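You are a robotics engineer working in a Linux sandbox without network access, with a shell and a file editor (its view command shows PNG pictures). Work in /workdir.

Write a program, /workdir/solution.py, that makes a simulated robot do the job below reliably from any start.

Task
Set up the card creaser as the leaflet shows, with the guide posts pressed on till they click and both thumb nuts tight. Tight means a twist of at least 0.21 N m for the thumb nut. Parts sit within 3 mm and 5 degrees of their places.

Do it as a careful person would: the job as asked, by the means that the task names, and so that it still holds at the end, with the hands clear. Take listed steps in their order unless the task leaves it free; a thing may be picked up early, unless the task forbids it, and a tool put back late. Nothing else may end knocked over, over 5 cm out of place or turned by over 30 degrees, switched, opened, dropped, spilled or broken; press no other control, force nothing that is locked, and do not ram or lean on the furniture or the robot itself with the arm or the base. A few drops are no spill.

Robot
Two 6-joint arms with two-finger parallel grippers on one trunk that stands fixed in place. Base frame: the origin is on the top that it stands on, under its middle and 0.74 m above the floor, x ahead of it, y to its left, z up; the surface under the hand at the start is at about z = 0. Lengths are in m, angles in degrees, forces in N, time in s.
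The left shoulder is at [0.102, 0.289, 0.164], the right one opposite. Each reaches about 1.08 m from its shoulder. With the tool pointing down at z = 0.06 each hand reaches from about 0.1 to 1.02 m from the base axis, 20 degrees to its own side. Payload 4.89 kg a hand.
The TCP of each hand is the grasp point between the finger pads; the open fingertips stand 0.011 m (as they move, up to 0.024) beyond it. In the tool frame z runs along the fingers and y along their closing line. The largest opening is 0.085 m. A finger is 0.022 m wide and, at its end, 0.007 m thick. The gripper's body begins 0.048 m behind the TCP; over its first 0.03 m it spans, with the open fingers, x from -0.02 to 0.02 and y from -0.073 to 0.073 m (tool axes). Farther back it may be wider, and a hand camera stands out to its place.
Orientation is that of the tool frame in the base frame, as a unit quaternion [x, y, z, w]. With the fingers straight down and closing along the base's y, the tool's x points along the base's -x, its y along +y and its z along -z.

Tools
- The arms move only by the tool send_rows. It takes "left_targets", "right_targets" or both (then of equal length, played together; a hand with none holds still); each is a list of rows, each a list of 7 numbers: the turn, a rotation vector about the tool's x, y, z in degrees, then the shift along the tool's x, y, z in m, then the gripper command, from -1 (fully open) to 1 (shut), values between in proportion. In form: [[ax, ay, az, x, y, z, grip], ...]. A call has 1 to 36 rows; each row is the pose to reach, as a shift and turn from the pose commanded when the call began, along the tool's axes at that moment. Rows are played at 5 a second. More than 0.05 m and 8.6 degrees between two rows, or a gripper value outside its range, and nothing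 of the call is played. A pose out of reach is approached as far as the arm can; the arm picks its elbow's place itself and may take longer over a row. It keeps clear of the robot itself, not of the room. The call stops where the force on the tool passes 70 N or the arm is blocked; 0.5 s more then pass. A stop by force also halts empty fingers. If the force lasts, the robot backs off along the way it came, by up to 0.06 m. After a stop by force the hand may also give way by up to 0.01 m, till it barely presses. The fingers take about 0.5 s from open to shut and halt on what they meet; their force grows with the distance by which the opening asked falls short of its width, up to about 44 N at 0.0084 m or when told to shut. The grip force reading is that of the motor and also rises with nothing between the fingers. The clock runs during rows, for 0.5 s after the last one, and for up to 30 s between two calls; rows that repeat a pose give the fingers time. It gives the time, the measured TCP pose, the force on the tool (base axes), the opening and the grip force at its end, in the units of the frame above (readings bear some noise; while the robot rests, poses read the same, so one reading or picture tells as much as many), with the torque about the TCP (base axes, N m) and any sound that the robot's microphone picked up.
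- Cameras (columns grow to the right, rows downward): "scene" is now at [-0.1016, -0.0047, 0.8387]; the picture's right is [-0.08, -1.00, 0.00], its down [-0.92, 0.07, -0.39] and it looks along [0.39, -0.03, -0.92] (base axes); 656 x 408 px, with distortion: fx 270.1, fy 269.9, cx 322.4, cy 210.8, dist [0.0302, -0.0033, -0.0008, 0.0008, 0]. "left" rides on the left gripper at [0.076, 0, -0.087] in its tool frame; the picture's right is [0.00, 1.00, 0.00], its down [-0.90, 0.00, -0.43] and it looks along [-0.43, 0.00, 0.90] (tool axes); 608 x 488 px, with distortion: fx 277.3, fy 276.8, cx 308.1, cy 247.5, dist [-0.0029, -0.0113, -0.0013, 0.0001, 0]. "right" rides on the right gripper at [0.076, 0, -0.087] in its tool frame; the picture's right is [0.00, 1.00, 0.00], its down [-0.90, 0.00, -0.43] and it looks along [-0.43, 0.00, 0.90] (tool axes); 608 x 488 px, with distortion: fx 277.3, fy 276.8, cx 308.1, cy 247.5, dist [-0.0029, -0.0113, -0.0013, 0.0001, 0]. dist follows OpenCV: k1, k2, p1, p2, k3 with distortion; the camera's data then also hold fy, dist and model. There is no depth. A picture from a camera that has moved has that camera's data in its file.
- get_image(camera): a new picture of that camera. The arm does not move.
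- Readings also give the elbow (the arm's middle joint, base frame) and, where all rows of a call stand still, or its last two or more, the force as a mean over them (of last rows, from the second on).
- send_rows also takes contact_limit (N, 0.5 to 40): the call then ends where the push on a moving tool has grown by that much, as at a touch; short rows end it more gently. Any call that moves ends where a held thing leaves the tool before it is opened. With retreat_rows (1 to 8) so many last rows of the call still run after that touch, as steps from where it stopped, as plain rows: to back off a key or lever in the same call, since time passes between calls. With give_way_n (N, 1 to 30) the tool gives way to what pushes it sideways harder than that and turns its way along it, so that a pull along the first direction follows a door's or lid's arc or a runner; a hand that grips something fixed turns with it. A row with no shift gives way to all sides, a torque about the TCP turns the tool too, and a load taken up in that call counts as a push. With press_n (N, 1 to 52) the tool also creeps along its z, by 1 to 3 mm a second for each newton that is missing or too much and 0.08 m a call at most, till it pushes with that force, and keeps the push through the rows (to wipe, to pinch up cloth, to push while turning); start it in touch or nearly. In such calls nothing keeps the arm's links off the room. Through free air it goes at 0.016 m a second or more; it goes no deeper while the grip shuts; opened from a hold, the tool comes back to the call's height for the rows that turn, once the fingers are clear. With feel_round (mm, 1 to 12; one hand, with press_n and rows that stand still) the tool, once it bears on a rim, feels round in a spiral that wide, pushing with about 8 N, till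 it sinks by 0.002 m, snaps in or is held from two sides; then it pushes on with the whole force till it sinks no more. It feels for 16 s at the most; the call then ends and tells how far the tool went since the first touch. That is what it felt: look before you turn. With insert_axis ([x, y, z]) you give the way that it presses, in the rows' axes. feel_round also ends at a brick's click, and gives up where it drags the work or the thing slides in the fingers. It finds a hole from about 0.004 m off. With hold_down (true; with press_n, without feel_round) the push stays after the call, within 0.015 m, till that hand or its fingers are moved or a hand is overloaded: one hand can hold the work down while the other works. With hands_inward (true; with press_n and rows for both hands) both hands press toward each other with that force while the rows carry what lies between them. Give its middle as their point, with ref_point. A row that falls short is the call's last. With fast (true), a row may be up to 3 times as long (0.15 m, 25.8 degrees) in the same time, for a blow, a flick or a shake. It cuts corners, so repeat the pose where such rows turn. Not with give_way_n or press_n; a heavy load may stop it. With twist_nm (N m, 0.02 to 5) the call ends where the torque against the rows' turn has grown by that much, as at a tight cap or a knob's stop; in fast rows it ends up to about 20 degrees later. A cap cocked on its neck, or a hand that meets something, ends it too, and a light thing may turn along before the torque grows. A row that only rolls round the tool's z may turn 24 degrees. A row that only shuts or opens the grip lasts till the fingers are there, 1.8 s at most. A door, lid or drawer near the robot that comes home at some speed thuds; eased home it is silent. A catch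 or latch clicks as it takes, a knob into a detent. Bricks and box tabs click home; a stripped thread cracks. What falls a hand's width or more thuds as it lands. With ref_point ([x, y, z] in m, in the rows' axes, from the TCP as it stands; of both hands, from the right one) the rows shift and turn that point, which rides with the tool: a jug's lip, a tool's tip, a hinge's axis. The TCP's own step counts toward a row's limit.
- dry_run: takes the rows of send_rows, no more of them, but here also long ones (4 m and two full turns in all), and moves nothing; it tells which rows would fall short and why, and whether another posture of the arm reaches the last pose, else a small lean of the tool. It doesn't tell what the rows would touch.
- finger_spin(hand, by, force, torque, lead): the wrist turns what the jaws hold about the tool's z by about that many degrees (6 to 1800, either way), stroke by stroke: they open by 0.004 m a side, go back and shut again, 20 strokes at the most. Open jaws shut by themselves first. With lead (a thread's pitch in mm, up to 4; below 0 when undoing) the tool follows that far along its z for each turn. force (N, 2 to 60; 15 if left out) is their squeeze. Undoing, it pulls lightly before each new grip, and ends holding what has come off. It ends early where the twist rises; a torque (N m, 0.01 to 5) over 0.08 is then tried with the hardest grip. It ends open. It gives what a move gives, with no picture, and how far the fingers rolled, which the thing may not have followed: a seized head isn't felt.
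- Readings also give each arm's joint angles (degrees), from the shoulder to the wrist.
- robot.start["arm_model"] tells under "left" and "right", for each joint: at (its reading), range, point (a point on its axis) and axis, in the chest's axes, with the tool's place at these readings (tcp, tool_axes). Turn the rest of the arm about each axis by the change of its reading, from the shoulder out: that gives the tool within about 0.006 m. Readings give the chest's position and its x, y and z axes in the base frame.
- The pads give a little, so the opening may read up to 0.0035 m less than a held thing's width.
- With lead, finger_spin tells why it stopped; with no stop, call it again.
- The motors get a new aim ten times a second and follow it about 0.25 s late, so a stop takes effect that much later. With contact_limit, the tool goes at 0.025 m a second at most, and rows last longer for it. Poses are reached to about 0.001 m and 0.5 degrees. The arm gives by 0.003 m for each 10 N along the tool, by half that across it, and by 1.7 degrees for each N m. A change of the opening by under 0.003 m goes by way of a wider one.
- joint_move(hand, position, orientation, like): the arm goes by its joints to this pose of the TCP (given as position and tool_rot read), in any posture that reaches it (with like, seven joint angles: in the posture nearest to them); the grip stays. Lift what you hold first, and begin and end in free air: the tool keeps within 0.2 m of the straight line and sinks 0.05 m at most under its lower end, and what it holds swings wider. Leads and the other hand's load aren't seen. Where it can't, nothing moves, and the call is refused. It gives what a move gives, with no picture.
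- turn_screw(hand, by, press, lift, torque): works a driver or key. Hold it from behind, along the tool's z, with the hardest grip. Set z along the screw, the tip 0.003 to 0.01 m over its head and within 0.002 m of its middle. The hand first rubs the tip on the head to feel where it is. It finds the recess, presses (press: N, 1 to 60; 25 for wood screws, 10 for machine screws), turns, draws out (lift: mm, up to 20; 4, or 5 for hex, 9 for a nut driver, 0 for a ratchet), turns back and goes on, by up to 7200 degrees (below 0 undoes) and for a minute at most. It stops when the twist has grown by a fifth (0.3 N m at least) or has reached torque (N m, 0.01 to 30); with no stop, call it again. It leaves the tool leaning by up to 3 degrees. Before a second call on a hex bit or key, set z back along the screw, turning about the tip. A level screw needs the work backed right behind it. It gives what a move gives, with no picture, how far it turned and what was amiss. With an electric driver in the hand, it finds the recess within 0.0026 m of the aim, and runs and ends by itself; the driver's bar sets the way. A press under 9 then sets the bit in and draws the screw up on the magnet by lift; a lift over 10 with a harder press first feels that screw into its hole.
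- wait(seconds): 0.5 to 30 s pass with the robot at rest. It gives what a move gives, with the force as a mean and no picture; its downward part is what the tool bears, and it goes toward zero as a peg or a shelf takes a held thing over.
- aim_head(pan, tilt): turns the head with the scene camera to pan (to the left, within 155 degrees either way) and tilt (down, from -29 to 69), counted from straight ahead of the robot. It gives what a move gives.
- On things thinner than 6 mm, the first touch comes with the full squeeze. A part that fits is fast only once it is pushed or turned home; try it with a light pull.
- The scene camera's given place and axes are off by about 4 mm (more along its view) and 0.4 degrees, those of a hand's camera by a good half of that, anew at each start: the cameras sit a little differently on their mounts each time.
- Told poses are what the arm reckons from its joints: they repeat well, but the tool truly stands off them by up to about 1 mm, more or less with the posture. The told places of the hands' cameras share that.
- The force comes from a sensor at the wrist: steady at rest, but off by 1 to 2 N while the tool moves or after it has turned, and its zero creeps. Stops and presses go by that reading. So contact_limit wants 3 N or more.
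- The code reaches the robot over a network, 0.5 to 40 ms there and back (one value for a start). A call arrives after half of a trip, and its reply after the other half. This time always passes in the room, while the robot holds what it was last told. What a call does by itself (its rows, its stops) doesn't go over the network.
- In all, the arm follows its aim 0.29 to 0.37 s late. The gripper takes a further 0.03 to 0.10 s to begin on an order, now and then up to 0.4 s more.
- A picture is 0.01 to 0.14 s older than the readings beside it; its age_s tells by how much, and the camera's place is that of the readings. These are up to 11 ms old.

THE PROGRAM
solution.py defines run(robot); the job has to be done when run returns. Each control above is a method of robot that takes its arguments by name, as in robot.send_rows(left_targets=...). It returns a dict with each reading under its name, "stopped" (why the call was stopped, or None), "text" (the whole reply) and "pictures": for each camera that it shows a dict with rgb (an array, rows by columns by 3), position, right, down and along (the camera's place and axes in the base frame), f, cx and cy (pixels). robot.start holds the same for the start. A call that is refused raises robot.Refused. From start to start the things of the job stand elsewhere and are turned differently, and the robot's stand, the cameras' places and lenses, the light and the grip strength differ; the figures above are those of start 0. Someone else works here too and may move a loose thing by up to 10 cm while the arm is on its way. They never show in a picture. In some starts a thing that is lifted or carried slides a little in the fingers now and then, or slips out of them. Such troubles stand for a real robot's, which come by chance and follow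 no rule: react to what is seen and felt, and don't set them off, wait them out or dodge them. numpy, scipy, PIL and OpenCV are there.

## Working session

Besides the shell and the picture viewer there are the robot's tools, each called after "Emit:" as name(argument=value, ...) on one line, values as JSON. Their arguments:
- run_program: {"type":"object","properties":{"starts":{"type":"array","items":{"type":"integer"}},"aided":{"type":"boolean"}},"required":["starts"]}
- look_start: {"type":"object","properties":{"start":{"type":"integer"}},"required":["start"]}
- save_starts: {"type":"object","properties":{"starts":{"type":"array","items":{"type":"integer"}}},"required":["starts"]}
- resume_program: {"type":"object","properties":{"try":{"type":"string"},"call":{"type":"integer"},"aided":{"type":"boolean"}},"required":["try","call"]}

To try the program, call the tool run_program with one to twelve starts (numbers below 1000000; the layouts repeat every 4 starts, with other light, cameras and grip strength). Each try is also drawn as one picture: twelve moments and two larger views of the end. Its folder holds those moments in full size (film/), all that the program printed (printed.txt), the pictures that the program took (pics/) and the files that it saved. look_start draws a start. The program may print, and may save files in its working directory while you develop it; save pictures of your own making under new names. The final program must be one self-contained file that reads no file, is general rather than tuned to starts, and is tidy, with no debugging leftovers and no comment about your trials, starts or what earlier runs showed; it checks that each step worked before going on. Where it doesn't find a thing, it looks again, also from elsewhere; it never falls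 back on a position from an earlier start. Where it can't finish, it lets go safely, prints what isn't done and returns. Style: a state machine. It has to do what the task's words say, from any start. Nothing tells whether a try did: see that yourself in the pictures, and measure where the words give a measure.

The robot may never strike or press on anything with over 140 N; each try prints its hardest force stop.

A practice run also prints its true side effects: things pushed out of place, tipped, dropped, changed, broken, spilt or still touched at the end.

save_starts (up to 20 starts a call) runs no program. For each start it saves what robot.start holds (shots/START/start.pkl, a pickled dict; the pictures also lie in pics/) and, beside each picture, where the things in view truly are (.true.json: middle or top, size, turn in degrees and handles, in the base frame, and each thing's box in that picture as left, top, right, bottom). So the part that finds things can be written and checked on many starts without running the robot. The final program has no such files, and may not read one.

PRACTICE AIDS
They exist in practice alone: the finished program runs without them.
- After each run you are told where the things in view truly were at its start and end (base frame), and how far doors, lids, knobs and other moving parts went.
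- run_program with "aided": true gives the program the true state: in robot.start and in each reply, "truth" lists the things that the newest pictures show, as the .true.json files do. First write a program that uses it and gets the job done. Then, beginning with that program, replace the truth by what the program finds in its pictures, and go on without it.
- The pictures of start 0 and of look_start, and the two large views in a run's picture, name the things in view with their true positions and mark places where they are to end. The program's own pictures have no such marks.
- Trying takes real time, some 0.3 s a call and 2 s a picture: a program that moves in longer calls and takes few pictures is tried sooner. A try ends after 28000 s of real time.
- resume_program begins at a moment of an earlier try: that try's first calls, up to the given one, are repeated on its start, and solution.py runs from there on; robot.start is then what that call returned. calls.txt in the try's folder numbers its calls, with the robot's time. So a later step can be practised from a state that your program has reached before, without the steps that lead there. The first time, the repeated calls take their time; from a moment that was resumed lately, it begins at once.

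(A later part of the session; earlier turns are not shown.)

View /workdir/v/a.png

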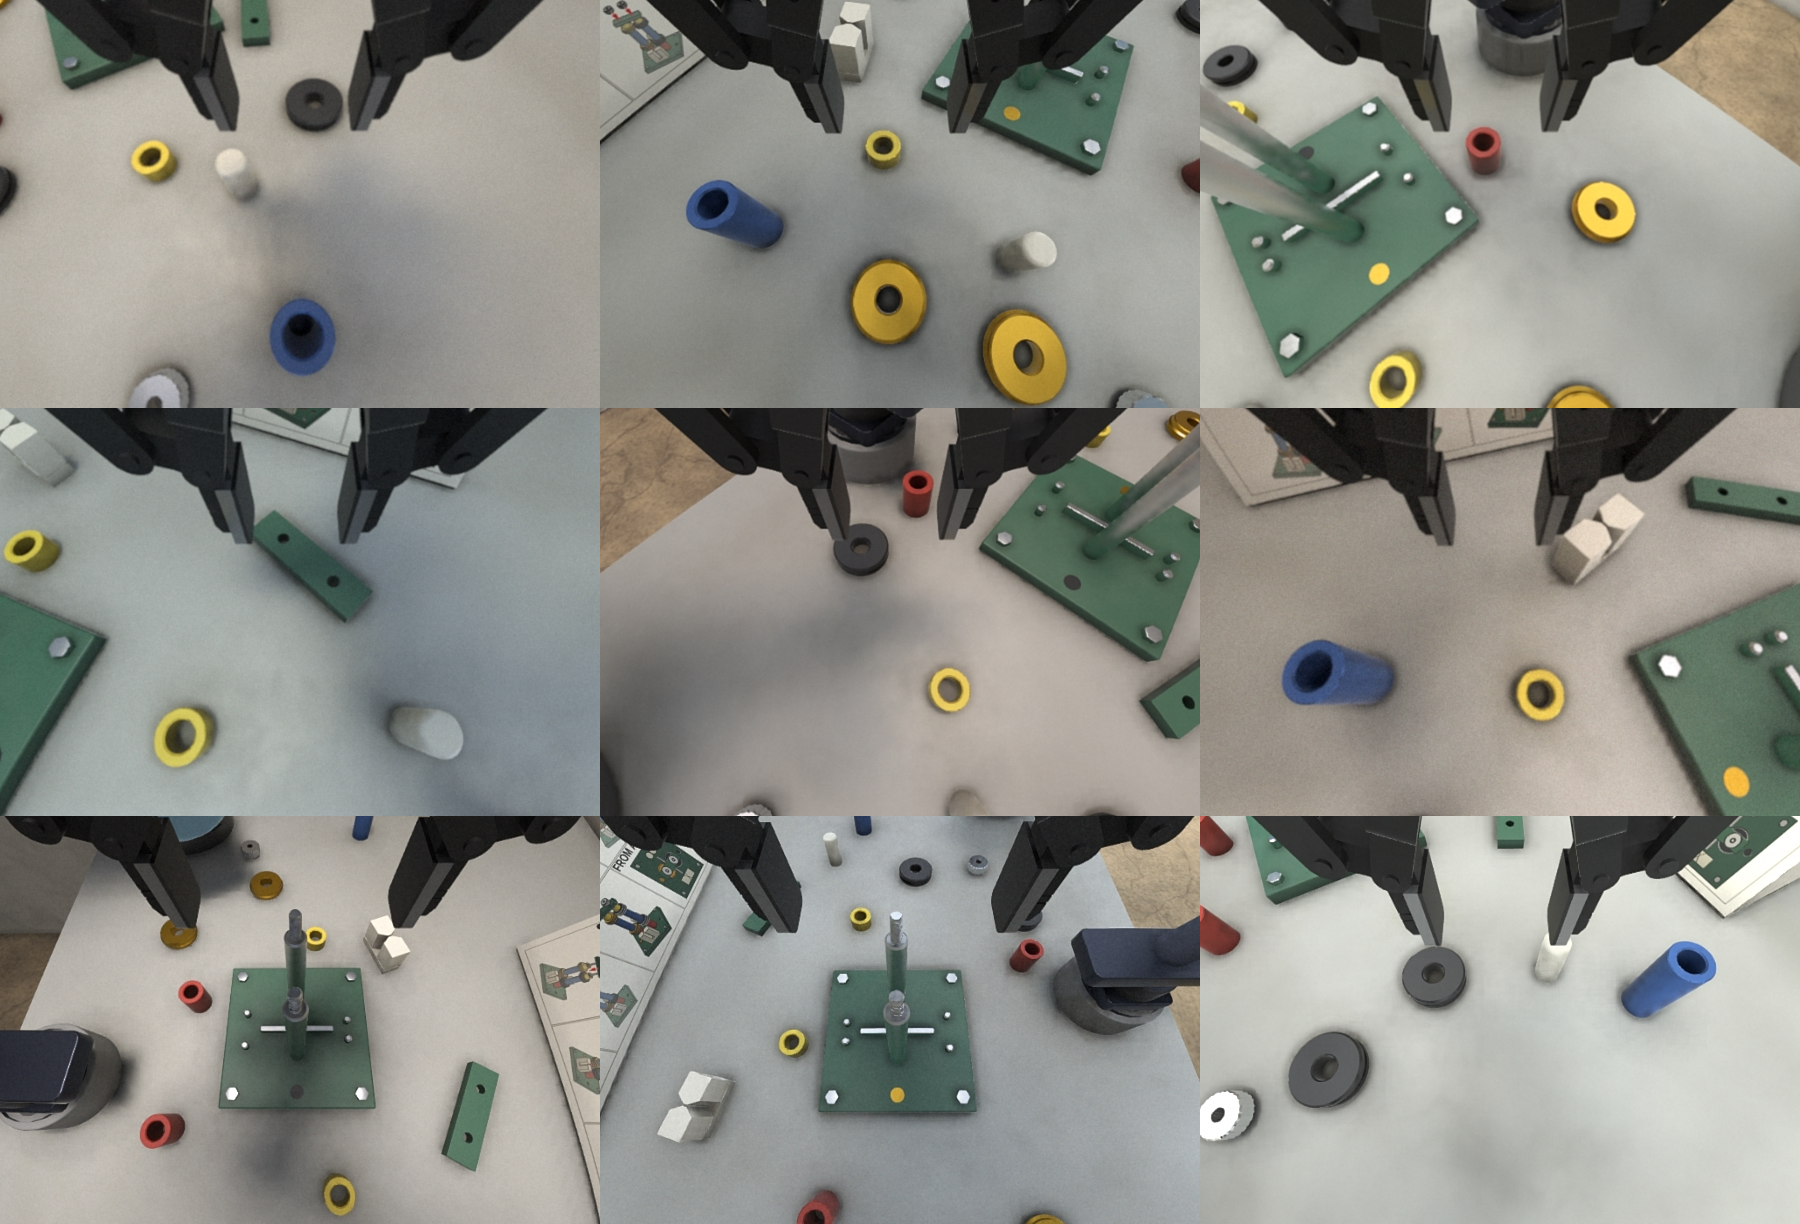

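```bash
cd /workdir && ls && cat lib1.py && cat meas.py && cat solution.py
```

```text
lib0.py
lib1.py
meas.py
pics
runs
shots
solution.py
start0
v
x.npy
import numpy as np, cv2, pickle
from scipy.spatial.transform import Rotation as Rot
np.set_printoptions(precision=4,suppress=True)
DOWN = Rot.from_quat([0,1,0,0])
def tool_rot(yaw=0, pitch=0):
    return Rot.from_euler('z', yaw, degrees=True)*Rot.from_euler('y', -pitch, degrees=True)*DOWN
def tip(w): return 0.0235-0.0572*(1-np.sqrt(1-((w/2-0.007)/0.0572)**2))
def gcmd(w): return float(np.clip(1-2*w/0.0852,-1,1))
class Arm:
    def __init__(s, robot, name):
        s.r=robot; s.n=name; s.sync(robot.start); s.g=-1 if robot.start[name+'_grip_width']>0.08 else 1
    def sync(s,rep):
        s.rep=rep; s.p=np.array(rep[s.n+'_position'],float); s.R=Rot.from_quat(rep[s.n+'_tool_rot'])
    def rows(s, way, step=0.045, ang=8):
        out=[]; p,R=s.p,s.R
        for (q,Q,g) in way:
            q=np.array(q,float)
            d=(R.inv()*Q).as_rotvec()
            n=max(1,int(np.ceil(max(np.linalg.norm(q-p)/step, np.degrees(np.linalg.norm(d))/ang))))
            for i in range(1,n+1):
                out.append((p+(q-p)*i/n, R*Rot.from_rotvec(d*i/n), g))
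            p,R=q,Q
        return out
    def go(s, p=None, R=None, g=None, step=0.045, hold=1, tag=None, sync=True, **kw):
        p=s.p if p is None else p
        R=s.R if R is None else R; g=s.g if g is None else g
        rep=s.play(s.rows([(p,R,g)],step)+[(np.array(p,float),R,g)]*hold, sync, **kw)
        if tag or rep['stopped']: s.say(tag,rep)
        return rep
    def say(s,tag,rep):
        n=s.n
        std=('time_s','left','right','chest','head','stops so')
        extra=[l for l in rep['text'].split('\n') if not l.startswith(std)]
        print(tag,rep['time_s'],rep[n+'_position'],'F',rep.get(n+'_mean force',rep[n+'_ft_force']),'T',rep[n+'_ft_torque'],'w',rep[n+'_grip_width'],rep[n+'_grip_force'],[e[:400] for e in extra if not e.startswith('truth')])
    def play(s, poses, sync=True, **kw):
        for k in range(0,len(poses),36):
            ch=poses[k:k+36]
            rows=[[*map(float,np.degrees((s.R.inv()*Q).as_rotvec())), *map(float,s.R.inv().apply(q-s.p)), float(g)] for q,Q,g in ch]
            rep=s.r.send_rows(**{s.n+'_targets':rows}, **kw)
            s.p,s.R,s.g=ch[-1]; s.rep=rep
            if rep['stopped'] or sync: s.sync(rep)
            if rep['stopped']: break
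        return rep
    def turn_to(s,p,y0,y1,g=None):
        n=max(1,int(abs(y1-y0)//90)+1); p0=s.p.copy(); g=s.g if g is None else g
        s.play(s.rows([(p0+(np.array(p)-p0)*i/n,tool_rot(y0+(y1-y0)*i/n),g) for i in range(1,n+1)]))
PL=np.array([0.2453,0.0500,0])
def pick(a,xy,w,ztip,yaw,y0,up=0.26):
    a.go([*a.p[:2],max(a.p[2],0.26)])
    a.turn_to([*xy,0.26],y0,yaw,gcmd(w+0.018))
    a.go([*xy,0.11],tool_rot(yaw)); a.r.get_image(camera=a.n)
    a.go([*xy,ztip+tip(w)+0.01],tool_rot(yaw))
    a.go([*xy,ztip+tip(w)],tool_rot(yaw))
    a.go(g=1,hold=2,tag='close')
    a.go([*xy,up],tag='lift'); a.r.get_image(camera=a.n)
import pickle,cv2,numpy as np
from scipy.optimize import least_squares
from scipy.spatial.transform import Rotation as Rot
from scipy.ndimage import map_coordinates
np.set_printoptions(precision=4,suppress=True,linewidth=150)
L=pickle.load(open('runs/004_start0/log.pkl','rb'))[:12]
import sys
for e in L:
    p=e['pic']; C=Rot.from_matrix(np.array([p['right'],p['down'],p['along']]).T); M=Rot.from_euler('xyz',[-25.5,0,90],degrees=True)
    T=C*M.inv() if sys.argv[1]=='c' else Rot.from_quat(e['rep']['right_tool_rot'])
    p['position']=np.array(e['rep']['right_position'])+T.apply([0.0757,0,-0.0863]); p['right'],p['down'],p['along']=(T*M).as_matrix().T
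def proj(pic,P,d=np.zeros(6)):
    R=np.array([pic['right'],pic['down'],pic['along']]).T
    R=Rot.from_matrix(R).as_matrix()
    c=pic['position']+R@d[:3]; R=R@Rot.from_rotvec(d[3:]).as_matrix()
    q=(np.atleast_2d(P)-c)@R
    x,y=q[:,0]/q[:,2],q[:,1]/q[:,2]; k1,k2,p1,p2,k3=pic['dist']; r=x*x+y*y
    s=1+k1*r+k2*r*r
    return np.c_[pic['f']*(x*s+2*p1*x*y+p2*(r+2*x*x))+pic['cx'],pic['fy']*(y*s+p1*(r+2*y*y)+2*p2*x*y)+pic['cy']]
def W(P,b):
    return Rot.from_euler('z',b[2]).apply(np.atleast_2d(P))+[b[0],b[1],0]
if __name__=='__main__':
    # params: cam6, base3, half x, half y, top z, dot y, bolt xy, bolt z, post x,y, guide x,y, pin z, shaft y, tip z
    x0=np.r_[np.zeros(6),0.2455,0.0497,0, .08,.08,.013,.064,.066,.018,.056,.0106,-.056,.018,.024,.026,.19]
    def model(x):
        hx,hy,tz,dy,b,bz,px,py,gx,gy,pz,sy,sz=x[9:]
        return np.array([[0,dy,tz],[0,-dy,tz],[b,b,bz],[b,-b,bz],[-b,b,bz],[-b,-b,bz],[px,py,pz],[px,-py,pz],[gx,gy,pz],[gx,-gy,pz],[0,sy,sz],[0,-sy,sz]])
    x=x0.copy()
    for it in range(5):
        obs=[];edg=[]
        for i,e in enumerate(L):
            pic=e['pic']; im=pic['rgb'].astype(np.float32)
            g=(im[...,1]-im[...,0])/(im.sum(2)/3+10)
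            M=model(x); U=proj(pic,W(M,x[6:9]),x[:6])
            for k in range(10):
                u=U[k]; rad=[.006,.006,.007,.007,.007,.007,.003,.003,.003,.003][k]*277/((W(M[k],x[6:9])[0]-pic['position'])@pic['along'])
                r=int(rad+(6 if it<2 else 3)); a,b=int(round(u[0])),int(round(u[1]))
                if not(r<a<608-r-1 and r<b<488-r-1): continue
                w=im[b-r:b+r+1,a-r:a+r+1]; gg=g[b-r:b+r+1,a-r:a+r+1]
                if k==0: s=w[...,0]-w[...,2]
                elif k==1: s=-gg
                else: s=w[...,0]
                s=cv2.GaussianBlur(s,(0,0),0.5)
                bg=np.median(np.r_[s[0],s[-1],s[:,0],s[:,-1]]); pk=np.percentile(s[r-2:r+3,r-2:r+3],70)
                m=np.clip((s-bg)/(pk-bg+1e-6)*2.5-0.75,0,1)
                n,lab=cv2.connectedComponents((m>0).astype(np.uint8)); l=lab[r,r]
                if l==0: continue
                m=m*(lab==l)
                if m[0].any() or m[-1].any() or m[:,0].any() or m[:,-1].any(): continue
                yy,xx=np.mgrid[-r:r+1,-r:r+1]
                obs.append((i,k,np.array([a+(m*xx).sum()/m.sum(),b+(m*yy).sum()/m.sum()])))
            c=Rot.from_euler('z',-x[8]).apply(pic['position']-[x[6],x[7],0])
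            for ax in (0,1):
                for sg in (-1,1):
                    if c[ax]*sg>0.075: continue
                    for t in np.linspace(-.07,.07,15):
                        P=np.zeros((2,3)); P[:,ax]=sg*x[9+ax]; P[:,1-ax]=t; P[1,1-ax]+=.001; P[:,2]=x[11]
                        u=proj(pic,W(P,x[6:9]),x[:6]); d=u[1]-u[0]; n=np.array([d[1],-d[0]])/np.linalg.norm(d)
                        if n@(u[0]-proj(pic,W([0,0,.012],x[6:9]),x[:6])[0])<0: n=-n
                        s=np.arange(-6,6.01,.25); q=u[0]+s[:,None]*n
                        if q.min()<0 or q[:,0].max()>607 or q[:,1].max()>487: continue
                        v=map_coordinates(im[...,0],q.T[::-1],order=1); gv=map_coordinates(g,q.T[::-1],order=1)
                        if gv[:4].mean()<.12 or abs(gv[-4:].mean())>.05 or v[-4:].mean()<v[:4].mean()+30: continue
                        dv=cv2.GaussianBlur(np.gradient(v)[None],(0,0),2)[0]; j=dv.argmax()
                        if 0<j<len(s)-1:
                            o=s[j]+.25*.5*(dv[j-1]-dv[j+1])/(dv[j-1]-2*dv[j]+dv[j+1])
                            edg.append((i,ax,sg,t,n,u[0]+o*n))
        def fl(i,X,Y,x0_,y0_,s): return np.array([607-(x0_+(X+.5)/s-.5),487-(y0_+(Y+.5)/s-.5)])
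        obs+= [(11,10,fl(11,218,104,250,190,8)),(11,11,fl(11,728,182,250,190,8)),(5,11,fl(5,1123-896,861-800,170,190,3.2)),(5,10,fl(5,1440-896,860-800,170,190,3.2)),(10,10,fl(10,1338-896,96,245,190,8))]
        def res(x,parts=False):
            M=W(model(x),x[6:9]); r=[]; r2=[]
            for i,e in enumerate(L):
                U=proj(e['pic'],M,x[:6])
                r+=[(U[k]-u)*(1 if k<6 or k>9 else (1 if i<6 else 0.1)) for j,k,u in obs if j==i]
                E=[q for q in edg if q[0]==i]
                if E:
                    P=np.array([[sg*x[9],t,x[11]] if ax==0 else [t,sg*x[10],x[11]] for _,ax,sg,t,_,_ in E])
                    r2+=list(((proj(e['pic'],W(P,x[6:9]),x[:6])-np.array([q[5] for q in E]))*np.array([q[4] for q in E])).sum(1))
            if parts: return np.array(r),np.array(r2)
            return np.r_[np.ravel(r),np.array(r2)*.5,x[:3]/.003*.3,x[3:6]/.005*.3]
        x=least_squares(res,x,loss='soft_l1',f_scale=.3,x_scale=.001).x
        r,r2=res(x,True); print(len(obs),len(edg),np.median(abs(r)),np.median(abs(r2)),r.std())
    print(x[:3]*1000,np.degrees(x[3:6]),x[6:8],np.degrees(x[8]))
    print(dict(zip('hx hy tz dy b bz px py gx gy pz sy sz'.split(),np.round(x[9:]*1000,2).tolist())))
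    o=sorted(obs,key=lambda q:q[0])
    for i in range(12): print(i,np.array([r[j] for j,q in enumerate(o) if q[0]==i and q[1]<6]).mean(0),[q[1] for q in o if q[0]==i])
    print([(q[:2],r[j]) for j,q in enumerate(o) if q[1]>9])
    np.save('x.npy',x)
import numpy as np, cv2, pickle
from scipy.spatial.transform import Rotation as Rot
np.set_printoptions(precision=4,suppress=True)
DOWN = Rot.from_quat([0,1,0,0])
def tool_rot(yaw=0, pitch=0):
    return Rot.from_euler('z', yaw, degrees=True)*Rot.from_euler('y', -pitch, degrees=True)*DOWN
def tip(w): return 0.0235-0.0572*(1-np.sqrt(1-((w/2-0.007)/0.0572)**2))
def gcmd(w): return float(np.clip(1-2*w/0.0852,-1,1))
class Arm:
    def __init__(s, robot, name):
        s.r=robot; s.n=name; s.sync(robot.start); s.g=-1 if robot.start[name+'_grip_width']>0.08 else 1
    def sync(s,rep):
        s.rep=rep; s.p=np.array(rep[s.n+'_position'],float); s.R=Rot.from_quat(rep[s.n+'_tool_rot'])
    def rows(s, way, step=0.045, ang=8):
        out=[]; p,R=s.p,s.R
        for (q,Q,g) in way:
            q=np.array(q,float)
            d=(R.inv()*Q).as_rotvec()
            n=max(1,int(np.ceil(max(np.linalg.norm(q-p)/step, np.degrees(np.linalg.norm(d))/ang))))
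            for i in range(1,n+1):
                out.append((p+(q-p)*i/n, R*Rot.from_rotvec(d*i/n), g))
            p,R=q,Q
        return out
    def go(s, p=None, R=None, g=None, step=0.045, hold=1, tag=None, sync=True, **kw):
        p=s.p if p is None else p
        R=s.R if R is None else R; g=s.g if g is None else g
        rep=s.play(s.rows([(p,R,g)],step)+[(np.array(p,float),R,g)]*hold, sync, **kw)
        if tag or rep['stopped']: s.say(tag,rep)
        return rep
    def say(s,tag,rep):
        n=s.n
        std=('time_s','left','right','chest','head','stops so')
        extra=[l for l in rep['text'].split('\n') if not l.startswith(std)]
        print(tag,rep['time_s'],rep[n+'_position'],'F',rep.get(n+'_mean force',rep[n+'_ft_force']),'T',rep[n+'_ft_torque'],'w',rep[n+'_grip_width'],rep[n+'_grip_force'],[e[:400] for e in extra if not e.startswith('truth')])
    def play(s, poses, sync=True, **kw):
        for k in range(0,len(poses),36):
            ch=poses[k:k+36]
            rows=[[*map(float,np.degrees((s.R.inv()*Q).as_rotvec())), *map(float,s.R.inv().apply(q-s.p)), float(g)] for q,Q,g in ch]
            rep=s.r.send_rows(**{s.n+'_targets':rows}, **kw)
            s.p,s.R,s.g=ch[-1]; s.rep=rep
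            if rep['stopped'] or sync: s.sync(rep)
            if rep['stopped']: break
        return rep
    def turn_to(s,p,y0,y1,g=None):
        n=max(1,int(abs(y1-y0)//90)+1); p0=s.p.copy(); g=s.g if g is None else g
        s.play(s.rows([(p0+(np.array(p)-p0)*i/n,tool_rot(y0+(y1-y0)*i/n),g) for i in range(1,n+1)]))
PL=np.array([0.2453,0.0500,0])
def pick(a,xy,w,ztip,yaw,y0,up=0.26):
    a.go([*a.p[:2],max(a.p[2],0.26)])
    a.turn_to([*xy,0.26],y0,yaw,gcmd(w+0.018))
    a.go([*xy,0.11],tool_rot(yaw)); a.r.get_image(camera=a.n)
    a.go([*xy,ztip+tip(w)+0.01],tool_rot(yaw))
    a.go([*xy,ztip+tip(w)],tool_rot(yaw))
    a.go(g=1,hold=2,tag='close')
    a.go([*xy,up],tag='lift'); a.r.get_image(camera=a.n)
def run(robot):
    R=Arm(robot,'right'); L=Arm(robot,'left'); log=[]
    truth={}
    def snap(a,tag):
        r=robot.get_image(camera=a.n); p=dict(r['pictures'][a.n]); p['rgb']=cv2.imencode('.png',p['rgb'])[1]
        log.append(dict(tag=tag,cam=a.n,pic=p,truth=r['truth'],rep={k:v for k,v in a.rep.items() if k not in('pictures','truth','text')}))
    B=np.array([0.245,0.05,0.235])
    L.go([0.42,0.42,0.38],tool_rot(0))
    for a,s in((R,1),(L,-1)):
        a.go([*a.p[:2],max(a.p[2],0.33)]); a.go([0.35,-s*0.1,0.33],tool_rot(0)); y=0
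        for yaw in (-90,0,90,180):
            a.turn_to(B,y,s*yaw); y=s*yaw; a.go(B,tool_rot(y)); snap(a,'calib')
        for p,yaw,g in (((0.14,-s*0.12,0.14),130,0),((0.30,-s*0.22,0.12),60,-0.2),((0.40,-s*0.17+0.03,0.11),20,0.1)):
            a.go([*a.p[:2],0.235]); a.turn_to([*p[:2],0.235],y,s*yaw,g); y=s*yaw; a.go(p,hold=2); snap(a,'near')
        a.go([*a.p[:2],0.35]); a.turn_to([0.42,-s*0.42,0.38],y,0,-1)
    pickle.dump(log,open('log.pkl','wb'))
```

```bash
cd /workdir && ls runs runs/008_start1 shots/0 shots/0/pics && cat shots/0/pics/000_scene.true.json | head -c 3000; echo; cat shots/0/pics/000_scene.json
```

```text
runs:
002_start1
003_start0
004_start0
005_start0
006_start0
007_start3
008_start1
008_start2
008_start3
008_start4
008_start5
008_start6
008_start7
008_start8

runs/008_start1:
calls.txt
film
film.png
log.pkl
pics
printed.txt
solution.py

shots/0:
pics
start.pkl

shots/0/pics:
000_left.json
000_left.png
000_left.true.json
000_right.json
000_right.png
000_right.true.json
000_scene.json
000_scene.png
000_scene.true.json
{"time_s": 0.0, "things": [{"name": "red spacer", "centre": [0.313, 0.21, 0.019], "size": [0.028, 0.028, 0.037], "yaw": -97.0, "tilt": 0, "foot_top_z": [0.0, 0.037], "box": [247, 193, 258, 205]}, {"name": "ridged wheel", "centre": [0.114, 0.239, 0.007], "size": [0.05, 0.05, 0.014], "yaw": -68.0, "tilt": 0, "foot_top_z": [0.0, 0.014], "box": [236, 251, 252, 266]}, {"name": "blue spacer", "centre": [0.338, 0.328, 0.034], "size": [0.028, 0.028, 0.068], "yaw": -90.0, "tilt": 0, "foot_top_z": [0.0, 0.068], "box": [209, 184, 225, 201]}, {"name": "ridged wheel", "centre": [0.276, 0.272, 0.007], "size": [0.05, 0.05, 0.014], "yaw": -84.0, "tilt": 0, "foot_top_z": [0.0, 0.014], "box": [228, 205, 243, 219]}, {"name": "yellow spacer", "centre":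 [0.361, 0.061, 0.009], "size": [0.028, 0.028, 0.018], "yaw": -104.0, "tilt": 0, "foot_top_z": [0.0, 0.018], "box": [292, 180, 301, 190]}, {"name": "red spacer", "centre": [0.084, -0.046, 0.019], "size": [0.028, 0.028, 0.037], "yaw": -122.0, "tilt": 0, "foot_top_z": [0.0, 0.037], "box": [330, 254, 340, 265]}, {"name": "grooved wheel", "centre": [0.068, -0.119, 0.007], "size": [0.05, 0.05, 0.014], "yaw": -103.0, "tilt": 0, "foot_top_z": [0.0, 0.014], "box": [350, 256, 367, 272]}, {"name": "blue spacer", "centre": [0.301, -0.308, 0.034], "size": [0.028, 0.028, 0.068], "yaw": -114.0, "tilt": 0, "foot_top_z": [0.0, 0.068], "box": [400, 180, 414, 197]}, {"name": "grooved wheel", "centre": [0.216, -0.203, 0.007], "size": [0.05, 0.05, 0.014], "yaw": -121.0, "tilt": 0, "foot_top_z": [0.0, 0.014], "box": [370, 210, 385, 225]}, {"name": "yellow spacer", "centre": [0.295, -0.111, 0.009], "size": [0.028, 0.028, 0.018], "yaw": -122.0, "tilt": 0, "foot_top_z": [0.0, 0.018], "box": [344, 194, 352, 203]}, {"name": "card guide", "centre": [0.44, 0.124, 0.023], "size": [0.056, 0.024, 0.045], "yaw": -105.0, "tilt": 0, "foot_top_z": [0.0, 0.045], "box": [269, 157, 287, 172]}, {"name": "bridge bar", "centre": [0.424, -0.14, 0.006], "size": [0.1, 0.028, 0.012], "yaw": -115.0, "tilt": 0, "foot_top_z": [0.0, 0.012], "box": [337, 158, 366, 173]}, {"name": "guide post", "centre": [0.199, 0.246, 0.024], "size": [0.02, 0.02, 0.048], "yaw": -89.0, "tilt": 0, "foot_top_z": [0.0, 0.048], "box": [235, 225, 246, 236]}, {"name": "guide post", "centre": [0.343, -0.232, 0.024], "size": [0.02, 0.02, 0.048], "yaw": -93.0, "tilt": 0, "foot_top_z": [0.0, 0.048], "box": [377, 176, 385, 187]}, {"name": "thumb nut", "centre": [0.12, -0.213, 0.009], "size": [0.03, 0.03, 0.017], "yaw": -70.0, "tilt": 0, "foot_top_z":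 [0.0, 0.017], "box": [381, 239, 391, 250]}, {"name": "leaflet", "centre": [0.646, -0.035, 0.133], "size": [0.42, 0.193, 0.265], "yaw": -93.0, "tilt": 0, "foot_top_z": [0.0, 0.265], "box": [248, 45, 383, 141]}]}
{"position": [-0.1016, -0.0047, 0.8387], "right": [-0.081, -0.9967, 0.0], "down": [-0.9178, 0.0746, -0.3901], "along": [0.3888, -0.0316, -0.9208], "f": 270.1, "cx": 322.4, "cy": 210.8, "fy": 269.9, "dist": [0.0302, -0.0033, -0.0008, 0.0008, 0], "model": "radial", "age_s": 0.036}
```

View /workdir/start0/pics/000_scene.png

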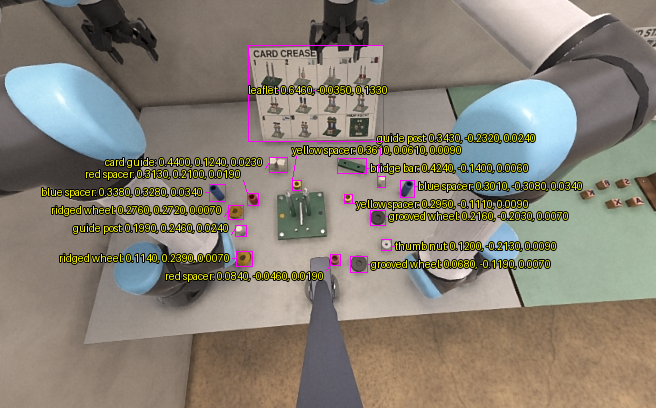

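```bash
cd /workdir && cat > /tmp/m.py <<'E'
import pickle,cv2,numpy as np
L=pickle.load(open('runs/008_start2/log.pkl','rb'))
ims=[cv2.imdecode(L[i]['pic']['rgb'],1)[::-1,::-1,::-1] for i in (0,1,2,4,5,12)]
cv2.imwrite('v/a.png',np.vstack([np.hstack(ims[:3]),np.hstack(ims[3:])]))
print(L[0]['pic'].keys(), L[0]['rep'].keys())
print(L[0]['truth'])
E
python3 /tmp/m.py; cat runs/006_start0/solution.py | tail -n 80
```

```text
dict_keys(['position', 'right', 'down', 'along', 'f', 'cx', 'cy', 'fy', 'dist', 'model', 'age_s', 'rgb']) dict_keys(['stopped', 'time_s', 'left_position', 'left_tool_rot', 'left_ft_force', 'left_ft_torque', 'left_grip_width', 'left_grip_force', 'left_joint angles', 'left_elbow', 'right_position', 'right_tool_rot', 'right_ft_force', 'right_ft_torque', 'right_grip_width', 'right_grip_force', 'right_joint angles', 'right_elbow', "right joints allow a turn about the tool's z of", 'chest position', 'chest axes', 'head pan, tilt'])
[{'name': 'red spacer', 'centre': [0.085, 0.085, 0.019], 'size': [0.028, 0.028, 0.037], 'yaw': -66.0, 'tilt': 0, 'foot_top_z': [0.0, 0.037]}, {'name': 'ridged wheel', 'centre': [0.176, 0.276, 0.007], 'size': [0.05, 0.05, 0.014], 'yaw': -90.0, 'tilt': 0, 'foot_top_z': [0.0, 0.014]}, {'name': 'blue spacer', 'centre': [0.37, 0.298, 0.034], 'size': [0.028, 0.028, 0.068], 'yaw': -90.0, 'tilt': 0, 'foot_top_z': [0.0, 0.068]}, {'name': 'ridged wheel', 'centre': [0.264, 0.291, 0.007], 'size': [0.05, 0.05, 0.014], 'yaw': -92.0, 'tilt': 0, 'foot_top_z': [0.0, 0.014]}, {'name': 'yellow spacer', 'centre': [0.324, 0.198, 0.009], 'size': [0.028, 0.028, 0.018], 'yaw': -91.0, 'tilt': 0, 'foot_top_z': [0.0, 0.018]}, {'name': 'red spacer', 'centre': [0.065, -0.058, 0.019], 'size': [0.028, 0.028, 0.037], 'yaw': -115.0, 'tilt': 0, 'foot_top_z': [0.0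, 0.037]}, {'name': 'grooved wheel', 'centre': [0.099, -0.135, 0.007], 'size': [0.05, 0.05, 0.014], 'yaw': -116.0, 'tilt': 0, 'foot_top_z': [0.0, 0.014]}, {'name': 'blue spacer', 'centre': [0.362, -0.195, 0.034], 'size': [0.028, 0.028, 0.068], 'yaw': -70.0, 'tilt': 0, 'foot_top_z': [0.0, 0.068]}, {'name': 'grooved wheel', 'centre': [0.32, -0.12, 0.007], 'size': [0.05, 0.05, 0.014], 'yaw': -102.0, 'tilt': 0, 'foot_top_z': [0.0, 0.014]}, {'name': 'yellow spacer', 'centre': [0.239, -0.096, 0.009], 'size': [0.028, 0.028, 0.018], 'yaw': -88.0, 'tilt': 0, 'foot_top_z': [0.0, 0.018]}, {'name': 'card guide', 'centre': [0.405, 0.119, 0.023], 'size': [0.056, 0.024, 0.045], 'yaw': -71.0, 'tilt': 0, 'foot_top_z': [0.0, 0.045]}, {'name': 'bridge bar', 'centre': [0.403, -0.04, 0.006], 'size': [0.1, 0.028, 0.012], 'yaw': -121.0, 'tilt': 0, 'foot_top_z': [0.0, 0.012]}, {'name': 'guide post', 'centre': [0.201, 0.224, 0.024], 'size': [0.02, 0.02, 0.048], 'yaw': -78.0, 'tilt': 0, 'foot_top_z': [0.0, 0.048]}, {'name': 'guide post', 'centre': [0.294, -0.236, 0.024], 'size': [0.02, 0.02, 0.048], 'yaw': -67.0, 'tilt': 0, 'foot_top_z': [0.0, 0.048]}, {'name': 'thumb nut', 'centre': [0.2, -0.24, 0.009], 'size': [0.03, 0.03, 0.017], 'yaw': -95.0, 'tilt': 0, 'foot_top_z': [0.0, 0.017]}, {'name': 'leaflet', 'centre': [0.636, 0.163, 0.133], 'size': [0.42, 0.193, 0.265], 'yaw': -93.0, 'tilt': 0, 'foot_top_z': [0.0, 0.265]}]
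            for i in range(1,n+1):
                out.append((p+(q-p)*i/n, R*Rot.from_rotvec(d*i/n), g))
            p,R=q,Q
        return out
    def go(s, p=None, R=None, g=None, step=0.045, hold=1, tag=None, sync=True, **kw):
        p=s.p if p is None else p
        R=s.R if R is None else R; g=s.g if g is None else g
        rep=s.play(s.rows([(p,R,g)],step)+[(np.array(p,float),R,g)]*hold, sync, **kw)
        if tag or rep['stopped']: s.say(tag,rep)
        return rep
    def say(s,tag,rep):
        n=s.n
        std=('time_s','left','right','chest','head','stops so')
        extra=[l for l in rep['text'].split('\n') if not l.startswith(std)]
        print(tag,rep['time_s'],rep[n+'_position'],'F',rep.get(n+'_mean force',rep[n+'_ft_force']),'T',rep[n+'_ft_torque'],'w',rep[n+'_grip_width'],rep[n+'_grip_force'],[e[:400] for e in extra if not e.startswith('truth')])
    def play(s, poses, sync=True, **kw):
        for k in range(0,len(poses),36):
            ch=poses[k:k+36]
            rows=[[*map(float,np.degrees((s.R.inv()*Q).as_rotvec())), *map(float,s.R.inv().apply(q-s.p)), float(g)] for q,Q,g in ch]
            rep=s.r.send_rows(**{s.n+'_targets':rows}, **kw)
            s.p,s.R,s.g=ch[-1]; s.rep=rep
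            if rep['stopped'] or sync: s.sync(rep)
            if rep['stopped']: break
        return rep
    def turn_to(s,p,y0,y1,g=None):
        n=max(1,int(abs(y1-y0)//90)+1); p0=s.p.copy(); g=s.g if g is None else g
        s.play(s.rows([(p0+(np.array(p)-p0)*i/n,tool_rot(y0+(y1-y0)*i/n),g) for i in range(1,n+1)]))
PL=np.array([0.2453,0.0500,0])
def pick(a,xy,w,ztip,yaw,y0,up=0.26):
    a.go([*a.p[:2],max(a.p[2],0.26)])
    a.turn_to([*xy,0.26],y0,yaw,gcmd(w+0.018))
    a.go([*xy,0.11],tool_rot(yaw)); a.r.get_image(camera=a.n)
    a.go([*xy,ztip+tip(w)+0.01],tool_rot(yaw))
    a.go([*xy,ztip+tip(w)],tool_rot(yaw))
    a.go(g=1,hold=2,tag='close')
    a.go([*xy,up],tag='lift'); a.r.get_image(camera=a.n)
def run(robot):
    R=Arm(robot,'right'); L=Arm(robot,'left'); Y={'right':0,'left':0}
    def park(a,p=None):
        s=1 if a.n=='left' else -1
        a.go([*a.p[:2],max(a.p[2],0.3)]); a.turn_to([0.42,s*0.42,0.38] if p is None else p,Y[a.n],0,-1); Y[a.n]=0; a.say('park',a.rep)
    def ring(a,xy,w,h,ztip,yaw,side,seat,pyaw):
        print('---',xy,w,h)
        pick(a,xy,w,ztip,yaw,Y[a.n]); t=PL+[0,side*0.0254,0]; off=ztip+tip(w)
        a.turn_to(t+[0,0,max(0.26,0.2+off)],yaw,pyaw); Y[a.n]=pyaw
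        a.go(t+[0,0,0.197+off],tool_rot(pyaw)); a.go(t+[0,0,0.197+off],tool_rot(pyaw),tag='over'); robot.get_image(camera=a.n)
        z=max(0.143,seat+off-0.003); print('seat',seat+off)
        a.go(t+[0,0,z],step=0.004,contact_limit=4,tag='touch')
        if a.p[2]>z+0.007:
            a.go(hold=3,press_n=10,feel_round=3,tag='feel'); a.go([*a.p[:2],z],step=0.004,contact_limit=6,tag='touch2')
        a.go(g=gcmd(w+0.008),hold=3,tag='open'); a.go(t+[0,0,0.26]); robot.get_image(camera=a.n)
    park(L)
    ring(R,(0.084,-0.046),0.028,0.037,0.025,135,-1,0.014,90)
    ring(R,(0.068,-0.119),0.05,0.014,0.002,135,-1,0.051,90)
    ring(R,(0.301,-0.308),0.028,0.068,0.048,0,-1,0.065,90)
    ring(R,(0.216,-0.203),0.05,0.014,0.002,90,-1,0.133,90)
    ring(R,(0.295,-0.111),0.028,0.018,0.003,90,-1,0.147,90)
    park(R)
    ring(L,(0.313,0.21),0.028,0.037,0.025,-90,1,0.014,-90)
    ring(L,(0.276,0.272),0.05,0.014,0.002,-60,1,0.051,-90)
    park(L)
    print('--- bar')
    pick(R,(0.424,-0.14),0.028,0.002,65,0); off=0.002+tip(0.028)
    R.turn_to(PL+[0,0,0.26],65,90); R.go(PL+[0,0,0.197+off],tool_rot(90)); R.go(PL+[0,0,0.197+off],tool_rot(90),tag='over'); robot.get_image(camera='right')
    print('seat',0.165+off)
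    R.go(PL+[0,0,0.16+off],step=0.003,contact_limit=4,tag='touch'); R.go(hold=5,press_n=8,tag='press')
    R.go(g=gcmd(0.036),hold=3,tag='open'); R.go(PL+[0,0,0.26]); robot.get_image(camera='right'); Y['right']=90
    park(R)
    R.turn_to([0.44,-0.14,0.62],0,0); R.say('tuck',R.rep); print(R.rep['right_joint angles'],R.rep['right_elbow'])
    print('--- nut')
    pick(L,(0.12,-0.213),0.03,0.005,-135,0); off=0.005+tip(0.03); t=PL+[0,-0.0254,0]
    L.turn_to(t+[0,0,0.26],-135,-90); L.go(t+[0,0,0.197+off],tool_rot(-90)); L.go(t+[0,0,0.197+off],tool_rot(-90),tag='over'); robot.get_image(camera='left')
    print('seat',0.177+off)
    L.go(t+[0,0,0.17+off],step=0.002,contact_limit=4,tag='touch'); robot.get_image(camera='left')
    L.go(hold=5,press_n=6,tag='press')
    for i in range(8):
        rep=robot.finger_spin(hand='left',by=720,force=15,torque=0.3,lead=1.25); L.say('spin',rep); print(rep['left_tool_rot'],rep['left_joint angles'],[k for k in rep if not k.startswith(('left_','right_'))])
        robot.get_image(camera='left')
        if rep['stopped']: break
    L.sync(rep); L.g=gcmd(0.04); L.go(L.p+[0,0,0.05]); robot.get_image(camera='left')
```

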